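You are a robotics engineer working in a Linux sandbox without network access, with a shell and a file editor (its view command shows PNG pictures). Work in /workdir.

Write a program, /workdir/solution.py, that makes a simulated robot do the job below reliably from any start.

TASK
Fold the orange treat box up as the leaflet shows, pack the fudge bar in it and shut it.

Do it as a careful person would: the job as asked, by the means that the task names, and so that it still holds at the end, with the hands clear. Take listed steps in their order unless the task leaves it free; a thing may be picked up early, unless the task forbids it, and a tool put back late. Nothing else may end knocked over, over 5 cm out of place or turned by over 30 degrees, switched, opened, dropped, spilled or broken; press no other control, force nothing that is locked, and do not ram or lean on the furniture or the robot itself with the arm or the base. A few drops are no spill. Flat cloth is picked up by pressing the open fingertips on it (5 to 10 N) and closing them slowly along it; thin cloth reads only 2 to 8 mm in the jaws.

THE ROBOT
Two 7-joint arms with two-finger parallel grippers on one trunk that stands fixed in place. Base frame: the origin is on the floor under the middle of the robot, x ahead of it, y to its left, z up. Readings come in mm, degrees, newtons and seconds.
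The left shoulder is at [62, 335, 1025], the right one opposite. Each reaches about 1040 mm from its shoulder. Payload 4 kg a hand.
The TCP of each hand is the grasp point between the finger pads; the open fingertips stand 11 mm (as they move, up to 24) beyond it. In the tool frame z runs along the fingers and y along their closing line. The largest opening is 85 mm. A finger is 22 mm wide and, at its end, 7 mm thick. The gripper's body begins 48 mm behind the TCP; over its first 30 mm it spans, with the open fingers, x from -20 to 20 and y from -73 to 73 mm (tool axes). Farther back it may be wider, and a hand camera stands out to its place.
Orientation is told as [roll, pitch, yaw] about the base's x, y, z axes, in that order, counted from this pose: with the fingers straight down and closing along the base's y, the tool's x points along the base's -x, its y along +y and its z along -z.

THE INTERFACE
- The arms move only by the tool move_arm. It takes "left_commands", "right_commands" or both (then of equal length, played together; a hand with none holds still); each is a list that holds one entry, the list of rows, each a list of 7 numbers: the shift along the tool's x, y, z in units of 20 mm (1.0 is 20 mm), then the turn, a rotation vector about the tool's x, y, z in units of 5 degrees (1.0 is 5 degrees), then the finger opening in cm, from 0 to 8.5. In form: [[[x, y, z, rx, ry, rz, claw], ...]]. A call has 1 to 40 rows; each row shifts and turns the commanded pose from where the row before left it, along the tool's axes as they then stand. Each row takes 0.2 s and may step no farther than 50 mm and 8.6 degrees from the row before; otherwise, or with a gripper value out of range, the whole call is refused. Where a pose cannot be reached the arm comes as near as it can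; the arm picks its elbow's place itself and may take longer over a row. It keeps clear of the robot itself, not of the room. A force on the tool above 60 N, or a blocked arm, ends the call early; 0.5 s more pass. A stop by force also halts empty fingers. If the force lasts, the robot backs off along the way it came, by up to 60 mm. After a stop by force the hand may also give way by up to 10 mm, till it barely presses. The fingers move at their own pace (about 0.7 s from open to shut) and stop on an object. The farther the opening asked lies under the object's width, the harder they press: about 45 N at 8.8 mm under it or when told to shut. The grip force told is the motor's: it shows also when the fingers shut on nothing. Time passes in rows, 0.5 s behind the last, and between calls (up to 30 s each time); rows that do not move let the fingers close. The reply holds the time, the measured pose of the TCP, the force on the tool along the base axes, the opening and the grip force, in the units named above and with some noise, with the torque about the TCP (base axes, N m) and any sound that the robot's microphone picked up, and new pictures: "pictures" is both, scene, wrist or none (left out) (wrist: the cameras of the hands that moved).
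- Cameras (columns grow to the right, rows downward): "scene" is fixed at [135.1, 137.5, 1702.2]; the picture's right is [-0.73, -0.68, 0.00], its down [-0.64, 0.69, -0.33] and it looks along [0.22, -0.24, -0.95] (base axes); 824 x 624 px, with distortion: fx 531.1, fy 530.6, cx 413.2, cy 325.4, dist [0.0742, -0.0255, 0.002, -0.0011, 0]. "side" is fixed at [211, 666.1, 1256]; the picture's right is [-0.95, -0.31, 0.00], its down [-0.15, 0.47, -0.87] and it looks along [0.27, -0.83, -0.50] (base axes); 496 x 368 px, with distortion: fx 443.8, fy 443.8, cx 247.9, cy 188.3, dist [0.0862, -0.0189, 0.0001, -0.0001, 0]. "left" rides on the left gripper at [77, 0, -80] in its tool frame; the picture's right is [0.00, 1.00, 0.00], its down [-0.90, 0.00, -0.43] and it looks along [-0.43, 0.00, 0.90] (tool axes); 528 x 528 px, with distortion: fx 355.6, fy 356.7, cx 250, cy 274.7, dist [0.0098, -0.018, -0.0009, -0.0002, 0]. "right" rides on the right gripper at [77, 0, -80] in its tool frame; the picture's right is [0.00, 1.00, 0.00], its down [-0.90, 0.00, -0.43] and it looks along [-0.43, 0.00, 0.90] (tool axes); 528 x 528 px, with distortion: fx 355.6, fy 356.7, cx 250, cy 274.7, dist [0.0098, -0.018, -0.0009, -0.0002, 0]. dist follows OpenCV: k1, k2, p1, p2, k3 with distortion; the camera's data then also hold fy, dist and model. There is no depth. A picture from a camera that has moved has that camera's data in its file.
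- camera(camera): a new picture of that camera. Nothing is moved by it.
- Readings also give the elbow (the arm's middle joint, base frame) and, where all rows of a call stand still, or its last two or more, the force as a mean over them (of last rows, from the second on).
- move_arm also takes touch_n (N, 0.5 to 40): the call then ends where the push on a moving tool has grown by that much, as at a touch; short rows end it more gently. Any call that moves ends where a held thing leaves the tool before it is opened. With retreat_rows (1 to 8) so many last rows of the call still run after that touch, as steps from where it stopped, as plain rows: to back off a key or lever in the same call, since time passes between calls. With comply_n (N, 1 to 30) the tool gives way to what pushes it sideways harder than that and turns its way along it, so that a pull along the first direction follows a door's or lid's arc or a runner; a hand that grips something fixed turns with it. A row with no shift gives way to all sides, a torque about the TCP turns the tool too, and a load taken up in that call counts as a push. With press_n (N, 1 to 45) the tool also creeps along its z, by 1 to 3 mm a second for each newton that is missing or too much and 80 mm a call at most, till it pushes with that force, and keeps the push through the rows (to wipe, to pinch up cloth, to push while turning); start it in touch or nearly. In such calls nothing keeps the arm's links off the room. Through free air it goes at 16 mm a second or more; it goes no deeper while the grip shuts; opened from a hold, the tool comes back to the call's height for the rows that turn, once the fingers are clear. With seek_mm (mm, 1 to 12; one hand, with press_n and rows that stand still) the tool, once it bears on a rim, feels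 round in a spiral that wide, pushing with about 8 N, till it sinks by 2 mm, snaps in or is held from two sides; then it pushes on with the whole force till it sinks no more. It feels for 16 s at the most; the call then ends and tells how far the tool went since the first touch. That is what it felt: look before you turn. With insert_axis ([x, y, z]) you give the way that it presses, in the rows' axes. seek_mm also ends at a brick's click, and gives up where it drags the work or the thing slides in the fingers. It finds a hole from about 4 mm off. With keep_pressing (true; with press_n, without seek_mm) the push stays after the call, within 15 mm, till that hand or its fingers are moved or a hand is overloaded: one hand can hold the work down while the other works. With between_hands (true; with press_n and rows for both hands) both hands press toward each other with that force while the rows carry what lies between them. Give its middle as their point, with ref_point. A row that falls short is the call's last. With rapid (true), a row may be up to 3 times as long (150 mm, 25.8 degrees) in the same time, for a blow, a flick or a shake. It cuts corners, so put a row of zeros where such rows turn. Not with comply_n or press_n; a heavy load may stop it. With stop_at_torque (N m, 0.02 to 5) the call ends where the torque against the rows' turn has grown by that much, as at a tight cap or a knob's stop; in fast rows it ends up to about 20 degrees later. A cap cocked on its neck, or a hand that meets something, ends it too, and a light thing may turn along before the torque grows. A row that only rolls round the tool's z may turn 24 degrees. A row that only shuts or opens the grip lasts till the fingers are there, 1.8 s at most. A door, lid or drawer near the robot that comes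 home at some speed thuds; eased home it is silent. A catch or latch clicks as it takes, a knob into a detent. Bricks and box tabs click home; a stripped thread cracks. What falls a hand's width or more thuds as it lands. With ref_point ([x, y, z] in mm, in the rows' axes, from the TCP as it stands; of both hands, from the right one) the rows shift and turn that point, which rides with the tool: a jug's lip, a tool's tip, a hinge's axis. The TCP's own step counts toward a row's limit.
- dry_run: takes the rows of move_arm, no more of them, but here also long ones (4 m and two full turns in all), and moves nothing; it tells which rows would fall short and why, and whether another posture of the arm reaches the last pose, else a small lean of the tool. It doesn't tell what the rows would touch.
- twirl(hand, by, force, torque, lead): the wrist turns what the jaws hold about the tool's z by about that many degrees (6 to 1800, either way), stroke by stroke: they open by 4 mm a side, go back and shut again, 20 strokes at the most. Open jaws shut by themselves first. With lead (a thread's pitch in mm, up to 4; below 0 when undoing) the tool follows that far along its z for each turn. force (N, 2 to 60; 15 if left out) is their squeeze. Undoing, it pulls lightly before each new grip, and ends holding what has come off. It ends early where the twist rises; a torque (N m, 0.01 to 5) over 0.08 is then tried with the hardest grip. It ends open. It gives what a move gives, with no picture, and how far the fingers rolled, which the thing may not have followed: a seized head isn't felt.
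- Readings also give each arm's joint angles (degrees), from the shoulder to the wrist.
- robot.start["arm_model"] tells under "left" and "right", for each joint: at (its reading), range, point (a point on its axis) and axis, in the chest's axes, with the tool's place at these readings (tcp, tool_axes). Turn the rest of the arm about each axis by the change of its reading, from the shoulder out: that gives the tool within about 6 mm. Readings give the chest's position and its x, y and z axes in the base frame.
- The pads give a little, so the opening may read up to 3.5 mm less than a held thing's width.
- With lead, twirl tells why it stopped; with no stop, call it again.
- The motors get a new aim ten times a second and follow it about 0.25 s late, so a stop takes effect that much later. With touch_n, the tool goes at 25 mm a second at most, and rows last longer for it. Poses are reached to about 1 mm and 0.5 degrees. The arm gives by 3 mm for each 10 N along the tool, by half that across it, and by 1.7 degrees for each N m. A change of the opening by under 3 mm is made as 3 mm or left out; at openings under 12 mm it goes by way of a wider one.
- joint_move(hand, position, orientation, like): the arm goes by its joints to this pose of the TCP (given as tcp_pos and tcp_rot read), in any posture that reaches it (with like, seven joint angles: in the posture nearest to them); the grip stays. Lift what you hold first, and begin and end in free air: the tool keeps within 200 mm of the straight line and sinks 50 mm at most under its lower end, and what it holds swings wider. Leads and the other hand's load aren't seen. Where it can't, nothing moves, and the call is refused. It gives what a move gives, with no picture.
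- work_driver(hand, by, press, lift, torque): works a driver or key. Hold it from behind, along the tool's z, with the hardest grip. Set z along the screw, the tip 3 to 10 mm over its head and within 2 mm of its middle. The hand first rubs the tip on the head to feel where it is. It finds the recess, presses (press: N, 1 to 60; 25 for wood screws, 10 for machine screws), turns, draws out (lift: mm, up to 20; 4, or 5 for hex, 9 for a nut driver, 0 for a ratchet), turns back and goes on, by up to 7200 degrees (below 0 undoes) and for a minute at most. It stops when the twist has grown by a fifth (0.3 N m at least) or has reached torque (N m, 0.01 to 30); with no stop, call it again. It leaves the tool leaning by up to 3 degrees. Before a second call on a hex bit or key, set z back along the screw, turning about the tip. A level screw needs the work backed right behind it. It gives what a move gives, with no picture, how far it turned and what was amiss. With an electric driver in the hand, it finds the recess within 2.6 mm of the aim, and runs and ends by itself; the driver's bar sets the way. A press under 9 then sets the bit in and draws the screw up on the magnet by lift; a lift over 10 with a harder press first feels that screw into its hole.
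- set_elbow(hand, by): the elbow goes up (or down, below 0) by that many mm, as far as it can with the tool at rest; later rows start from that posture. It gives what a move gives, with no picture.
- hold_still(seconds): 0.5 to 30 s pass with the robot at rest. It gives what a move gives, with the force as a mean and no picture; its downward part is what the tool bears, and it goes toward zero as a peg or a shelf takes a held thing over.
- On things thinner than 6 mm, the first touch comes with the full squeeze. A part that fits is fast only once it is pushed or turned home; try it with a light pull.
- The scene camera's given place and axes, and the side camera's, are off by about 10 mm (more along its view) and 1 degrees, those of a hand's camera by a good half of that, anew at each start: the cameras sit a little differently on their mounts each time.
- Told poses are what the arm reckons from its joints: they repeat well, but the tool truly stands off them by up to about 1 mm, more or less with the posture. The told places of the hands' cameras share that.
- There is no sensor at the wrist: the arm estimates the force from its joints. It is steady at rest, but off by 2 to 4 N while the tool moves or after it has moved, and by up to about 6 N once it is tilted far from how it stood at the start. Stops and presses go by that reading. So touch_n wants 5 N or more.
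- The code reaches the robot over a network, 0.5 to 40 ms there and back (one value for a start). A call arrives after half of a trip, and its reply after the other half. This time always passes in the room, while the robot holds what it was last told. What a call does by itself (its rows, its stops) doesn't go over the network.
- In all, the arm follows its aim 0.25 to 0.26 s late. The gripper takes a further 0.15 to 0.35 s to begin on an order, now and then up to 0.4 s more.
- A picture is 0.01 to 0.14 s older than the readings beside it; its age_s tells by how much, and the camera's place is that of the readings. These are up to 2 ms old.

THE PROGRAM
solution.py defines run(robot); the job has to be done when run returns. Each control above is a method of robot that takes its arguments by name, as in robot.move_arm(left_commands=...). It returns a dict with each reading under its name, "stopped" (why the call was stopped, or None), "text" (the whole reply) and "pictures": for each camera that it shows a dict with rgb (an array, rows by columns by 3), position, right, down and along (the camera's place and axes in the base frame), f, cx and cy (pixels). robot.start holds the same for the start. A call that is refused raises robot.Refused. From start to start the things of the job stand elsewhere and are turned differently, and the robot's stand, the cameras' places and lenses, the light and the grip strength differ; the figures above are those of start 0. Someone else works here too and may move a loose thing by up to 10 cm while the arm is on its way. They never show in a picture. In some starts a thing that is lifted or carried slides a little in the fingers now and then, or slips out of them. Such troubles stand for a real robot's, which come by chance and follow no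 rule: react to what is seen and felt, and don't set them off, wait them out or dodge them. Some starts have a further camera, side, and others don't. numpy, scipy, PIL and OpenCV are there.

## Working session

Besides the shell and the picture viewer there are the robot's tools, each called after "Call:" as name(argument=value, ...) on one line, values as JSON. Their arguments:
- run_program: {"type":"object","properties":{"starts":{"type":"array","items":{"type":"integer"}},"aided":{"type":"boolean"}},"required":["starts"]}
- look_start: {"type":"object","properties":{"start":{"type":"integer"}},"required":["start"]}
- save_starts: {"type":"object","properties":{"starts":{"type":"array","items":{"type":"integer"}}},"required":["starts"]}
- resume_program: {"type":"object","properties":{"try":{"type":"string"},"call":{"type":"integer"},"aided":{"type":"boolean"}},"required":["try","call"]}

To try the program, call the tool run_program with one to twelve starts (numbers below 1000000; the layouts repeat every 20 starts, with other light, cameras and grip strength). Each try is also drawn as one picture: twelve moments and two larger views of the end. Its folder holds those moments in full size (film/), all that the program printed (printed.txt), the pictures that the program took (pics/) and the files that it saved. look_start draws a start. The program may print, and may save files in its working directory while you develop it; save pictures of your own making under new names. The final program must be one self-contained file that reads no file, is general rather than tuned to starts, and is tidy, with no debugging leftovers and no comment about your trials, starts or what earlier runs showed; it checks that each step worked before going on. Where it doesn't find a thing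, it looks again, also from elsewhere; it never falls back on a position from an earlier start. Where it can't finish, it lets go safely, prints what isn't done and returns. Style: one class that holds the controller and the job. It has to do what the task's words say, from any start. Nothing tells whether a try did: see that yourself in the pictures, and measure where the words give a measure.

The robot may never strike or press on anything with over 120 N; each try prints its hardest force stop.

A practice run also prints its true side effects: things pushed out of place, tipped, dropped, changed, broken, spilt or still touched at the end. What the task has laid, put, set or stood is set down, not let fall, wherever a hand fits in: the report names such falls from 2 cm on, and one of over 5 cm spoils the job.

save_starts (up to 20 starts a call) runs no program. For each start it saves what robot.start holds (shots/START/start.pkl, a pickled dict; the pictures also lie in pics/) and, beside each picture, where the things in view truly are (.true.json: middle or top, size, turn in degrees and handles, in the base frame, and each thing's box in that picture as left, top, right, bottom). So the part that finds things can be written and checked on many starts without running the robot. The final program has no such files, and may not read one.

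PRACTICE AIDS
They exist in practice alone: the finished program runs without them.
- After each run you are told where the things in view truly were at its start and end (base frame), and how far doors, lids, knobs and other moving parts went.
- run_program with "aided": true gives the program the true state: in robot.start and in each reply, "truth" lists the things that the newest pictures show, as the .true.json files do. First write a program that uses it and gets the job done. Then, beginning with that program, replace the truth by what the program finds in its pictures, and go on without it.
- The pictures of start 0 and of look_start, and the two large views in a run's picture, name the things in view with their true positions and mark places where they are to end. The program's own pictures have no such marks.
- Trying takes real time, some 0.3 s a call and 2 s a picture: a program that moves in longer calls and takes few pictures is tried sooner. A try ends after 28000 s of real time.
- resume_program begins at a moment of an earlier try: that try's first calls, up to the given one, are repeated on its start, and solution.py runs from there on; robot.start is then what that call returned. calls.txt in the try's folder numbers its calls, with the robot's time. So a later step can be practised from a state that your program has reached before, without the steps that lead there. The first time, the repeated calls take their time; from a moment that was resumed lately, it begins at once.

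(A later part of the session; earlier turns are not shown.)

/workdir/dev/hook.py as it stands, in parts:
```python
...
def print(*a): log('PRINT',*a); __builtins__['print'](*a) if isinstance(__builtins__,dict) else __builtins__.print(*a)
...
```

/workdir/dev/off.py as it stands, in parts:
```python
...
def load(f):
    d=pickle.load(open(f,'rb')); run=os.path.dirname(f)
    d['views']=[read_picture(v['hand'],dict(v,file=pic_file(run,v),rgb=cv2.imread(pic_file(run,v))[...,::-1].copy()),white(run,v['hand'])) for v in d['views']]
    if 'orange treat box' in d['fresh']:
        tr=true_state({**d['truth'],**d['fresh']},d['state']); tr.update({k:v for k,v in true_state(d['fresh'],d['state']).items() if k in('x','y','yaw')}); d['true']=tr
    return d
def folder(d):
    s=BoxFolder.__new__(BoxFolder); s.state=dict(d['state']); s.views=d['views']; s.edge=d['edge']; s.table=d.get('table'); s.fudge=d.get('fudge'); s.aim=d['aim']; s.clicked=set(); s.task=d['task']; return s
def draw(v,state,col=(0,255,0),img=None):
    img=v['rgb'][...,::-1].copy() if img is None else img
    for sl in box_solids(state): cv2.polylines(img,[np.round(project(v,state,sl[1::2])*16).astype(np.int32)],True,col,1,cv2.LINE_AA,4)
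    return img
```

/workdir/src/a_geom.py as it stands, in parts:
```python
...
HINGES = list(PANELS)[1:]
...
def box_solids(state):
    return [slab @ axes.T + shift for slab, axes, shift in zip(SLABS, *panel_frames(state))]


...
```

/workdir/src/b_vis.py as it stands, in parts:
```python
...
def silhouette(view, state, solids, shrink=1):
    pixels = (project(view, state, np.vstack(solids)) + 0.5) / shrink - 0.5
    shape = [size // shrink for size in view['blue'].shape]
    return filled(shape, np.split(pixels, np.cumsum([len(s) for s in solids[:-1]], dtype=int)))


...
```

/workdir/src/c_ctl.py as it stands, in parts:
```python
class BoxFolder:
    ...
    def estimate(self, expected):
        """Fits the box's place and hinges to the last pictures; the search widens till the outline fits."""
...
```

```bash
cd /workdir; cat > dev/t10.py <<'E'
"t10.py pkl...: all views with estimate overlay (green) and truth (blue)"
exec(open('/workdir/dev/off.py').read())
rows=[]
for f in sys.argv[1:]:
    d=load(f); s=folder(d); s.estimate(d['expected']); ims=[]
    for v in d['views']:
        im=draw(v,s.state); ims.append(im)
    while len(ims)<3: ims.append(ims[0]*0)
    rows.append(np.hstack(ims)); print(f,d['task'],round(s.share,2),' '.join(f"{AB[h]}={s.state[h]:.0f}/{d['true'][h]:.0f}" for h in HINGES if abs(s.state[h]-d['true'][h])>4))
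cv2.imwrite('/workdir/pics/m.png',np.vstack(rows))
E
python3 dev/t10.py runs/051_start3/d044_look.pkl runs/051_start3/d043_look.pkl
```

```text
runs/051_start3/d044_look.pkl shutting the lid 0.9 lid=82/92 lfe=83/89 lbe=84/89 lT=74/92 rfe=83/89 rbe=84/90 rT=44/85 rI=72/94 rw=81/89
runs/051_start3/d043_look.pkl creasing the tuck flap 0.98 lfe=84/89 lbe=84/90 rfe=84/89 rbe=84/90 rT=41/85 rI=70/94 rw=81/88
```

View /workdir/pics/m.png

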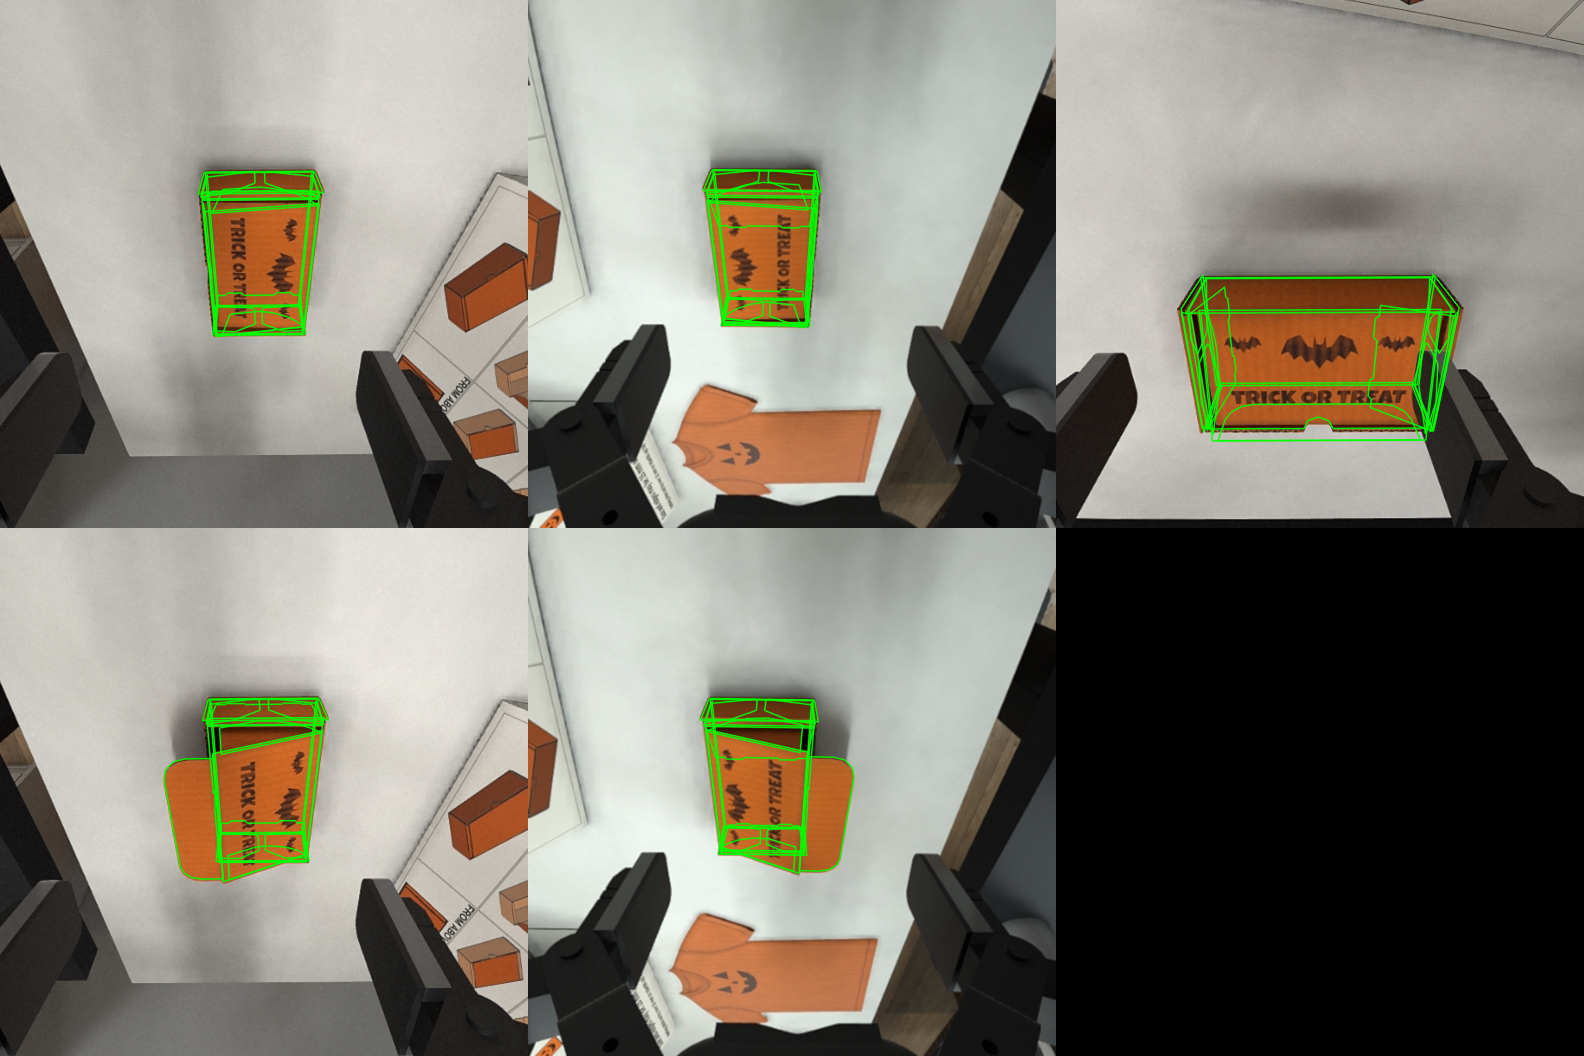

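```bash
cd /workdir; cat > dev/t.py <<'E'
exec(open('/workdir/dev/off.py').read())
d=load('runs/051_start3/d044_look.pkl'); s=folder(d)
s.estimate(d['expected']); st=s.state
print({h:round(st[h]) for h in HINGES})
for lid in (70,75,80,85,88,90,92,95):
  for tk in (st['tuck'],88):
    t=dict(st,lid=lid,tuck=tk)
    print(lid,round(tk),[int(np.vdot(silhouette(v,t,box_solids(t)),v['card']-v['light'])) for v in d['views']],end=' | ')
  print()
v=d['views'][2]
cv2.imwrite('pics/m.png',np.hstack([v['rgb'][...,::-1],np.dstack([v['fudge'],v['light'],v['card']]).astype(np.uint8)*255]))
E
python3 dev/t.py
```

```text
{'front': 90, 'back': 90, 'lid': 82, 'tuck': 87, 'left front ear': 83, 'left back ear': 84, 'left outer': 89, 'left top': 74, 'left inner': 90, 'left wing': 85, 'right front ear': 83, 'right back ear': 84, 'right outer': 89, 'right top': 44, 'right inner': 72, 'right wing': 81}
70 87 [16037, 14355, 28808] | 70 88 [16101, 14416, 28808] | 
75 87 [16572, 14808, 30919] | 75 88 [16631, 14858, 30924] | 
80 87 [17130, 15275, 33025] | 80 88 [17180, 15328, 33039] | 
85 87 [17246, 15465, 35081] | 85 88 [17246, 15465, 35083] | 
88 87 [17246, 15465, 36312] | 88 88 [17246, 15465, 36312] | 
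90 87 [17246, 15465, 36355] | 90 88 [17246, 15465, 36355] | 
92 87 [17246, 15465, 36355] | 92 88 [17246, 15465, 36355] | 
95 87 [17246, 15465, 36355] | 95 88 [17246, 15465, 36355] | 
```

View /workdir/pics/m.png

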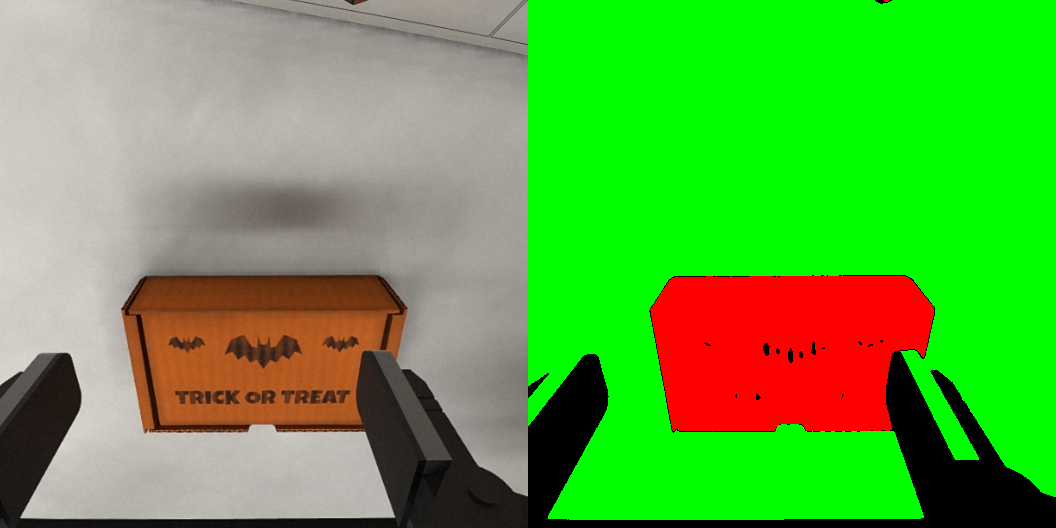

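```bash
cd /workdir; dev/L "lock|creasing the (left|right)|curling" 051_start0 230 | head -48
```

```text
/workdir/runs/051_start0
LOOK 185 t459 [curling the right wall] TRUE 491 1 -90 t0 rI=46 ERR [ 0. -0.2 -0. ] q0.93
LOOK 203 t508 [creasing the right wall] TRUE 491 1 -90 t0 rO=31 rT=49 rI=19 ERR [ 0. 0.2 -0.2] q0.93
LOOK 218 t547 [curling the left wall] TRUE 491 0 -90 t0 lI=45 ERR [-0.1 0.2 -0.2] q0.93
LOOK 236 t594 [creasing the left wall] TRUE 491 1 -90 t0 lO=31 lT=49 lI=18 ERR [-0.1 -0.1 -0.1] q0.91
. 242 lock_side:25 L e[0 1 2] F[2 -2 3] w86/1 | 
. 243 lock_side:26 L e[1 1 3] F[-1 -2 6] | 
. 244 lock_side:32 l e[1 1 3] F[-1 -2 6] R | 
. 245 lock_side:33 l e[1 1 4] F[-1 -2 6] R | 
. 246 lock_side:34 l e[1 1 4] F[-1 -2 6] R | 
. 247 lock_side:36 l e[1 1 4] F[0 -3 7] R w10/10 | 
. 248 lock_side:38 l e[1 0 4] F[0 -3 6] R e[0 1 7] F[3 -1 14] w9/10 | heard: click, click
. 249 lock_side:39 l e[1 1 3] F[0 -3 7] R | 
. 250 lock_side:41 l e[1 0 3] F[0 -2 6] R e[-2 0 13] F[4 -3 26] | 
LOOK 256 t648 [locking the right wall] TRUE 490 0 -90 t0 F=91 B=88 rbe=89 rO=89 rT=89 rI=90 ERR [ 0.6 0.7 -0.4] rT-45 q0.98
. 263 lock_side:26 L e[2 2 6] F[0 1 10] | 
. 264 lock_side:32 l e[2 2 6] F[0 1 11] R | 
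. 265 lock_side:33 l e[2 2 6] F[0 1 10] R | 
. 266 lock_side:34 l e[2 2 5] F[2 1 10] R | 
. 267 lock_side:36 l e[1 2 5] F[2 1 10] R w10/9 | 
. 268 lock_side:38 l e[1 2 5] F[2 1 10] R e[0 1 7] F[5 -1 13] w9/10 | 
. 269 lock_side:39 l e[1 2 5] F[2 1 10] R | 
. 270 lock_side:41 l e[1 2 5] F[2 1 10] R e[-1 -1 13] F[6 -6 26] | 
. 271 lock_side:43 l e[1 2 5] F[2 1 9] R e[-2 -1 21] F[8 -9 39] | 
LOOK 277 t698 [locking the right wall] TRUE 490 1 -91 t0 rT=92 rI=87 ERR [0.3 0.3 0.2] lfe-11 q0.98
. 283 lock_side:25 L e[0 0 2] F[2 -2 4] | 
. 284 lock_side:26 L e[1 1 5] F[1 -2 6] | 
. 285 lock_side:28 l e[1 1 4] F[2 0 8] R | 
. 286 lock_side:29 l e[1 1 4] F[1 0 8] R | 
. 287 lock_side:36 l e[1 1 4] F[1 0 8] R w10/12 | 
. 288 lock_side:38 l e[1 1 4] F[1 0 8] R e[0 2 9] F[3 -1 17] w9/13 | 
. 289 lock_side:39 l e[1 1 4] F[1 -1 9] R | 
. 290 lock_side:41 l e[1 1 4] F[1 0 8] R e[-1 0 13] F[5 -3 26] | 
. 291 lock_side:43 l e[1 1 4] F[1 1 7] R e[-1 0 21] F[8 -6 42] | 
LOOK 297 t744 [locking the right wall] TRUE 491 1 -91 t0 ERR [-0. 0.1 0.1] lfe-13 q0.98
. 303 lock_side:25 L e[0 1 2] F[1 -1 5] | 
. 304 lock_side:26 L e[1 2 5] F[0 -1 10] | 
. 305 lock_side:28 l e[1 2 5] F[0 -2 10] R | 
. 306 lock_side:29 l e[1 2 5] F[0 -1 9] R | 
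. 307 lock_side:36 l e[0 2 5] F[0 -1 10] R w10/10 | 
. 308 lock_side:38 l e[0 2 5] F[0 -1 9] R e[0 1 8] F[4 0 17] w10/11 | 
. 309 lock_side:39 l e[1 2 5] F[0 -1 9] R | 
. 310 lock_side:41 l e[1 2 5] F[0 0 9] R e[-1 0 13] F[5 -3 26] | 
. 311 lock_side:43 l e[1 2 5] F[0 0 8] R e[-1 0 21] F[8 -6 42] | 
LOOK 317 t790 [locking the right wall] TRUE 490 1 -91 t0 ERR [ 0.3 0.2 -0.4] lfe-17 q0.98
. 323 lock_side:25 L F[1 1 6] | 
. 324 lock_side:26 L e[1 1 5] F[-1 0 8] | 
. 325 lock_side:28 l e[1 1 5] F[-2 -2 9] R | 
```

```bash
cd /workdir; dev/L "lock|side|curling|ears|creasing the (left|right)|PRINT" 051_start7 230 | tail -64 | head -56
```

```text
. 193 crease_side:20 l e[0 2 16] F[-6 -8 34] R e[1 0 -2] F[ 4 1 -10] w3/32 | 
. 194 crease_side:21 l e[0 2 16] F[-5 -8 33] R w3/17 | 
. 195 crease_side:22 l e[0 2 16] F[-5 -7 33] R e[-2 0 10] F[2 -3 17] w3/18 | 
. 196 crease_side:23 l e[0 2 16] F[-5 -8 33] R e[6 1 0] F[10 0 4] w3/17 | 
. 197 crease_side:24 l e[0 2 16] F[-5 -8 33] R | 
LOOK 203 t520 [creasing the right wall] TRUE 492 -0 -90 t0 rO=27 rI=51 ERR [ 0.7 -0.6 -1.1] rT+31 rI-28 q0.93
. 209 curl_side:15 L F[-3 -1 3] w36/1 R e[0 0 16] F[6 -7 34] | 
. 210 curl_side:16 L e[-12 1 1] F[-20 -2 4] w38/10 r e[2 1 16] F[8 -8 31] | 
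. 211 curl_side:17 L F[-4 -1 1] r e[2 1 16] F[8 -8 31] | 
. 212 curl_side:18 L r e[2 1 16] F[9 -8 32] | 
LOOK 218 t557 [curling the left wall] TRUE 495 4 -91 t0 lI=50 rO=23 ERR [ 1.3 -0.6 -1. ] rT+27 rI-24 q0.93
. 224 crease_side:18 L R e[-1 0 16] F[8 -7 33] | 
. 225 crease_side:19 L r e[-1 0 16] F[7 -7 32] | 
. 226 crease_side:20 L e[-2 1 -2] F[-4 2 -5] w3/31 r e[-1 1 16] F[6 -7 32] | 
. 227 crease_side:21 L w7/2 r e[-1 1 16] F[6 -7 32] | 
. 228 crease_side:22 L w3/32 r e[-1 1 16] F[6 -7 32] | 
. 229 crease_side:23 L e[-2 -1 3] F[1 -3 7] w4/32 r e[-2 1 16] F[6 -6 32] | 
. 230 crease_side:24 L r e[-2 1 16] F[6 -6 32] | 
LOOK 236 t603 [creasing the left wall] TRUE 496 5 -92 t0 lO=31 lT=46 lI=21 rI=46 ERR [ 0.7 -0.5 -0.3] rT+27 rI-24 q0.94
. 242 lock_side:25 L F[0 -1 4] w85/1 | 
. 243 lock_side:26 L e[0 1 5] F[1 -1 10] | 
. 244 lock_side:32 l e[0 2 5] F[1 -1 9] R | 
. 245 lock_side:33 l e[0 2 5] F[1 -1 9] R F[5 -1 1] w40/6 | 
. 247 lock_side:34 L e[1 0 3] F[1 -1 9] R F[2 -1 5] w38/2 | 
. 247 lock_side:34 l e[1 0 3] F[1 -1 9] R F[2 -1 5] w38/2 | 
. 248 lock_side:36 l e[1 0 3] F[1 0 9] R e[-3 0 13] F[0 -2 21] w12/17 | 
. 249 lock_side:38 R F[3 -2 5] w8/6 | stops so far: 1, the hardest at 63 N stopped in row 11 (right hand): the force on the tool passed its limit at 63 N (the readings are from after the stop)
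PRINT While locking the right wall: stopped in row 11 (right hand): the force on the tool passed its limit at 63 N (the readings are from after the stop)
LOOK 257 t658 [locking the right wall] TRUE 500 33 -95 t0 F=69 B=65 rfe=78 rO=50 rI=34 ERR [ 1.3 -0.2 -0.8] rT+24 rI-24 q0.93
LOOK 278 t695 [setting the fudge bar aside] TRUE 500 33 -95 t0 ERR [ 0.9 0.1 -0.8] rT+24 rI-23 q0.91
. 290 lock_side:23 L R | stops so far: 1, the hardest at 63 N
. 291 lock_side:23 L R | stops so far: 1, the hardest at 63 N
. 294 lock_side:24 L | stops so far: 1, the hardest at 63 N
. 295 lock_side:25 L F[1 -2 5] w77/1 | stops so far: 1, the hardest at 63 N
. 296 lock_side:26 L e[2 3 6] F[1 0 12] | stops so far: 1, the hardest at 63 N
. 297 lock_side:32 l e[2 3 6] F[1 -1 12] R | stops so far: 1, the hardest at 63 N
. 298 lock_side:33 l e[0 2 6] F[-1 -1 12] R F[6 0 0] | stops so far: 1, the hardest at 63 N
. 299 lock_side:34 l e[2 2 5] F[0 -1 11] R e[1 0 4] F[6 -1 8] w42/4 | stops so far: 1, the hardest at 63 N
. 300 lock_side:36 l e[3 1 6] F[2 -1 10] R e[-8 0 8] F[-10 0 11] w36/21 | stops so far: 1, the hardest at 63 N
. 301 lock_side:38 l e[3 1 6] F[2 -2 11] R e[-7 1 9] F[-10 3 14] w45/20 | stops so far: 1, the hardest at 63 N
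. 302 lock_side:39 R w14/34 | stops so far: 1, the hardest at 63 N
. 303 lock_side:41 R w13/30 | stops so far: 1, the hardest at 63 N
. 304 lock_side:43 R e[0 -1 8] F[4 -3 17] w13/29 | stops so far: 1, the hardest at 63 N
. 305 lock_side:46 L R w12/29 | stops so far: 1, the hardest at 63 N
LOOK 310 t777 [locking the right wall] TRUE 485 -84 -85 t0 B=64 rfe=86 rT=16 rI=79 ERR [ 20.3 -30.3 12.7] F-25 lbe-80 lO-13 lT-34 lI+13 rfe+27 rO+47 rT+74 rI+11 q0.22
PRINT While sliding the box: a pose is out of reach.
. 330 lock_side:23 L R | stops so far: 1, the hardest at 63 N
. 331 lock_side:23 L R | stops so far: 1, the hardest at 63 N
. 334 lock_side:24 L | stops so far: 1, the hardest at 63 N
. 335 lock_side:25 L | stops so far: 1, the hardest at 63 N
. 336 lock_side:26 L e[0 2 5] F[1 0 7] | stops so far: 1, the hardest at 63 N
. 337 lock_side:32 l e[0 2 5] F[1 0 8] R | stops so far: 1, the hardest at 63 N
. 338 lock_side:33 l e[0 2 5] F[0 0 9] R | stops so far: 1, the hardest at 63 N
. 339 lock_side:34 l e[0 1 4] F[0 -1 8] R | stops so far: 1, the hardest at 63 N
. 340 lock_side:36 l e[2 0 4] F[3 -2 6] R e[-5 0 5] F[-8 1 7] w26/32 | stops so far: 1, the hardest at 63 N
. 341 lock_side:38 R e[-3 0 22] F[2 -6 42] w21/29 | stops so far: 1, the hardest at 63 N
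```

```bash
cd /workdir; dev/L "" 051_start7 230 | sed -n 1,3p;  grep -E "^(LOOK (1[5-9][0-9])|\. (17[0-9]|18[0-9]|19[0-7]) )" runs/051_start7/log.txt | cut -c1-200; for s in 3 4 5 6 0; do grep -E "crease_side:2[1-3]" runs/051_start$s/log.txt | sed -E 's/[lr] e\[[^]]*\] F\[[^]]*\]//' | cut -c1-100; done
```

```text
/workdir/runs/051_start7
 fudge true [373.0, 108.0, 751.0] 106.0 t 0 est-true [-4.3 1.7 0.7]
LOOK 20 t43 [finding the box and the fudge bar] TRUE 414 -85 -133 t0 ERR [-1.5 -0.4 0.4] q0.00
LOOK 152 t386 [folding the right ears in] TRUE 490 0 -89 t0 F=53 B=47 rfe=88 rbe=80 ERR [ 0.9 -0.7 -1.2]  q0.94
LOOK 170 t428 [folding the left ears in] TRUE 492 0 -90 t0 lfe=88 lbe=84 ERR [ 0.7 -0.4 -0.9]  q0.94
. 171 curl_side:13 L R  | 
. 172 curl_side:13 L R  | 
. 175 curl_side:14 L R  | 
. 176 curl_side:15 L e[1 0 16] F[-8 -8 35] R  | 
. 177 curl_side:16 l e[1 0 16] F[-8 -8 34] R e[8 0 1] F[13 0 0] w37/6  | 
. 178 curl_side:17 l e[1 0 16] F[-8 -8 34] R  | 
. 179 curl_side:18 l e[1 0 16] F[-8 -8 34] R  | 
. 180 curl_side:19 L  | 
. 181 withdraw:8 L R  | 
LOOK 185 t467 [curling the right wall] TRUE 492 0 -90 t0 rI=46 ERR [ 0.7 -0.4 -0.8]  q0.94
. 186 crease_side:16 L R  | 
. 187 crease_side:16 L R  | 
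. 190 crease_side:17 L R  | 
. 191 crease_side:18 L e[0 1 16] F[-7 -9 35] R  | 
. 192 crease_side:19 l e[0 1 16] F[-6 -9 35] R  | 
. 193 crease_side:20 l e[0 2 16] F[-6 -8 34] R e[1 0 -2] F[ 4  1 -10] w3/32  | 
. 194 crease_side:21 l e[0 2 16] F[-5 -8 33] R w3/17  | 
. 195 crease_side:22 l e[0 2 16] F[-5 -7 33] R e[-2 0 10] F[2 -3 17] w3/18  | 
. 196 crease_side:23 l e[0 2 16] F[-5 -8 33] R e[6 1 0] F[10 0 4] w3/17  | 
. 197 crease_side:24 l e[0 2 16] F[-5 -8 33] R  | 
. 194 crease_side:21  R F[2 -3 3] w7/2  | 
. 195 crease_side:22  R w3/30  | 
. 196 crease_side:23  R e[1 -1 2] F[1 -4 6] w4/30  | 
. 227 crease_side:21 L w7/2   | 
. 228 crease_side:22 L w3/30   | 
. 229 crease_side:23 L e[-2 0 2] F[-2 -3 6] w4/30   | 
. 195 crease_side:21  R w7/2  | 
. 196 crease_side:22  R w3/39  | 
. 197 crease_side:23  R e[1 0 3] F[2 -1 5] w3/39  | 
. 228 crease_side:21 L w6/2   | 
. 229 crease_side:22 L w3/39   | 
. 230 crease_side:23 L e[-2 -1 3] F[-1 -3 3] w4/39   | 
. 207 crease_side:21  R w7/2  | 
. 208 crease_side:22  R w3/33  | 
. 209 crease_side:23  R e[2 0 3] F[3 0 3] w4/33  | 
. 240 crease_side:21 L w7/2   | 
. 241 crease_side:22 L w3/33   | 
. 242 crease_side:23 L e[-1 0 2] F[0 -1 6] w4/33   | 
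. 195 crease_side:21  R w7/1  | 
. 196 crease_side:22  R w3/27  | 
. 197 crease_side:23  R e[1 0 2] F[3 2 6] w4/28  | 
. 228 crease_side:21 L F[0 0 4] w7/2   | 
. 229 crease_side:22 L F[-2 3 3] w3/27   | 
. 230 crease_side:23 L e[-2 0 2] F[-4 -1 1] w4/28   | 
. 194 crease_side:21  R F[4 0 2] w6/1  | 
. 195 crease_side:22  R F[4 -1 0] w3/40  | 
. 196 crease_side:23  R e[1 -1 2] F[3 -3 4] w3/40  | 
. 227 crease_side:21 L w7/2   | 
. 228 crease_side:22 L w3/40   | 
. 229 crease_side:23 L e[-1 0 2] w3/40   | 
```

```bash
cd /workdir; for s in 3 4 5 6; do grep -E "lock_side:(34|36|38|41|43)" runs/051_start$s/log.txt | sed -E 's/[lr] e\[[^]]*\] F\[[^]]*\]//; s/^\. [0-9]+ lock_side//; s/ +/ /g' | cut -c1-70 | tr '\n' ';'; echo; done; for s in 3 6; do grep -E "shut_lid|crease_tuck|fold_wings" runs/051_start$s/log.txt | grep -E "e\[|F\[" | head -22 | cut -c1-120; done
```

```text
:34 R | ;:36 R w9/14 | ;:38 R e[-1 1 13] F[4 -4 24] w9/16 | heard: click, click;:41 R e[-2 -1 13] F[4 -6 26] | ;:34 L e[-1 0 2] F[-3 -1 4] w38/2 | ;:36 L e[-1 -1 2] F[-3 -3 4] w10/13 | ;:38 L e[-1 1 12] F[-7 -7 23] w9/15 | heard: click, click;:41 L e[2 -1 13] F[-3 -5 27] | ;
:34 R | ;:36 R w9/17 | ;:38 R e[1 1 11] F[6 0 20] w9/18 | heard: click, click;:41 R e[-2 0 13] F[2 -3 26] | ;:34 L w38/1 | ;:36 L F[1 -1 5] w9/9 | ;:38 L e[0 0 5] F[-1 0 13] w9/10 | ;:41 L e[2 -1 13] F[-3 -7 28] | heard: click, click;
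:34 R w38/1 | ;:36 L e[1 1 4] F[0 0 9] R F[-3 -3 0] w10/10 | ;:36 L e[1 1 4] F[0 0 9] R F[-3 -3 0] w10/10 | ;:36 R F[-3 -3 0] w10/10 | ;:38 R e[-1 2 9] F[-2 -3 16] w10/12 | heard: click, click;:41 R e[-2 0 14] F[2 -5 26] | ;:34 L | ;:36 L F[2 1 4] w9/15 | ;:38 L e[0 1 11] F[-3 -1 21] w9/17 | heard: click, click;:41 L e[2 0 13] F[-3 -4 27] | ;
:34 R F[1 1 4] w38/1 | ;:36 R w9/15 | ;:38 R e[0 1 13] F[5 -4 26] w9/17 | heard: click, click;:41 R e[-2 -1 14] F[4 -3 26] | ;:34 L | ;:36 L w9/19 | ;:38 L e[0 1 9] F[-2 0 20] w10/12 | heard: click, click;:41 L e[2 -1 14] F[-5 -4 25] | ;
. 324 crease_tuck:6 L e[0 -1 6] F[-3 -5 11] w51/2 R F[-1 -2 4]  | 
. 325 crease_tuck:8 l e[0 2 6] F[-1 -2 10] w51/2 R e[-1 -5 5] F[ 2 -12 13] w50/2  | 
. 326 crease_tuck:10 l e[1 2 6] F[-2 -2 9] w51/2 R  | 
. 327 crease_tuck:11 L F[-2 -3 -2]  | 
. 338 shut_lid:11 L R F[-2 -4 -2]  | 
. 339 shut_lid:13 R F[0 -6 0]  | 
. 340 shut_lid:15 R e[0 0 6] F[1 -5 13] w51/3  | 
. 341 shut_lid:16 L r e[0 0 6] F[1 -5 13] w51/4  | 
. 342 shut_lid:18 L e[1 1 4] F[-3 -1 7] r e[0 0 6] F[1 -5 13] w51/3  | 
. 344 shut_lid:21 L e[0 1 3] F[-2 -2 5] R  | 
. 345 shut_lid:22 L e[0 0 11] F[-4 -6 22]  | 
. 360 shut_lid:13 R e[-1 -5 0] F[ 0 -12  2]  | 
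. 361 shut_lid:15 l e[-3 6 1] F[-2 5 -2] R e[-1 -5 0] F[-1 -9 2]  | 
. 365 shut_lid:22 L e[0 1 10] F[-5 -8 17]  | 
. 366 shut_lid:23 L F[-2 -4 -2]  | 
. 374 shut_lid:9 L F[-3 -2 -2] R  | 
. 380 shut_lid:13 l e[-3 6 0] F[-1 7 -3] R e[-1 -5 0] F[ 0 -11  1]  | 
. 381 shut_lid:15 l e[-3 6 1] F[-1 7 -2] R e[-1 -5 -1] F[-1 -11 -1]  | 
. 385 shut_lid:22 L e[0 0 9] F[-5 -5 18]  | 
. 400 shut_lid:13 l e[-3 6 1] F[-2 6 -2] R e[-1 -5 0] F[ 1 -11  0]  | 
. 401 shut_lid:15 l e[-2 6 1] F[-2 6 -1] R e[-1 -5 -1] F[-1 -12 -1]  | 
. 405 shut_lid:22 L e[1 1 9] F[-7 -6 16]  | 
. 325 crease_tuck:6 L e[0 1 6] F[-1 0 9] w50/1 R F[0 0 5]  | 
. 326 crease_tuck:8 l e[0 3 6] F[-1 3 8] R e[-1 -5 5] F[1 -9 14] w50/2  | 
. 327 crease_tuck:10 l e[0 4 6] F[-1 3 9] w50/2 R  | 
. 340 shut_lid:13 R e[0 -2 -1]  | 
. 341 shut_lid:15 R e[-1 -1 6] F[1 -4 15] w50/2  | 
. 342 shut_lid:16 L r e[-1 -1 6] F[0 -3 15] w50/3  | 
. 343 shut_lid:18 L e[0 1 3] F[1 1 8] r e[-1 -1 6] F[0 -3 15] w50/3  | 
. 345 shut_lid:22 L e[1 0 11] F[-4 -5 21]  | 
. 358 shut_lid:13 l e[-2 7 1] F[0 12 -2] R e[-2 -6 -1] F[ 0 -11  0]  | 
. 359 shut_lid:15 l e[-2 7 2] F[0 11 -1] R e[-1 -5 -1] F[ 0 -10  0]  | 
. 363 shut_lid:22 L e[1 0 9] F[-2 -4 16]  | 
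. 378 shut_lid:13 l e[-2 7 1] F[-1 11 0] R e[-2 -7 -1] F[ 0 -11  1]  | 
. 379 shut_lid:15 l e[-2 7 2] F[-1 11 1] R e[-1 -6 -2] F[ 0 -10 -1]  | 
. 380 shut_lid:16 L e[3 4 10] F[4 7 13] r e[-1 -5 0] F[0 -8 1]  | 
. 381 shut_lid:18 L e[3 19 40] F[-1 19 54]  | 
. 397 shut_lid:13 l e[-2 7 2] F[0 11 0] R e[-1 -6 -1] F[ 0 -11  0]  | 
. 398 shut_lid:15 l e[-2 6 2] F[-1 9 -1] R e[-1 -6 -1] F[0 -9 0]  | 
```

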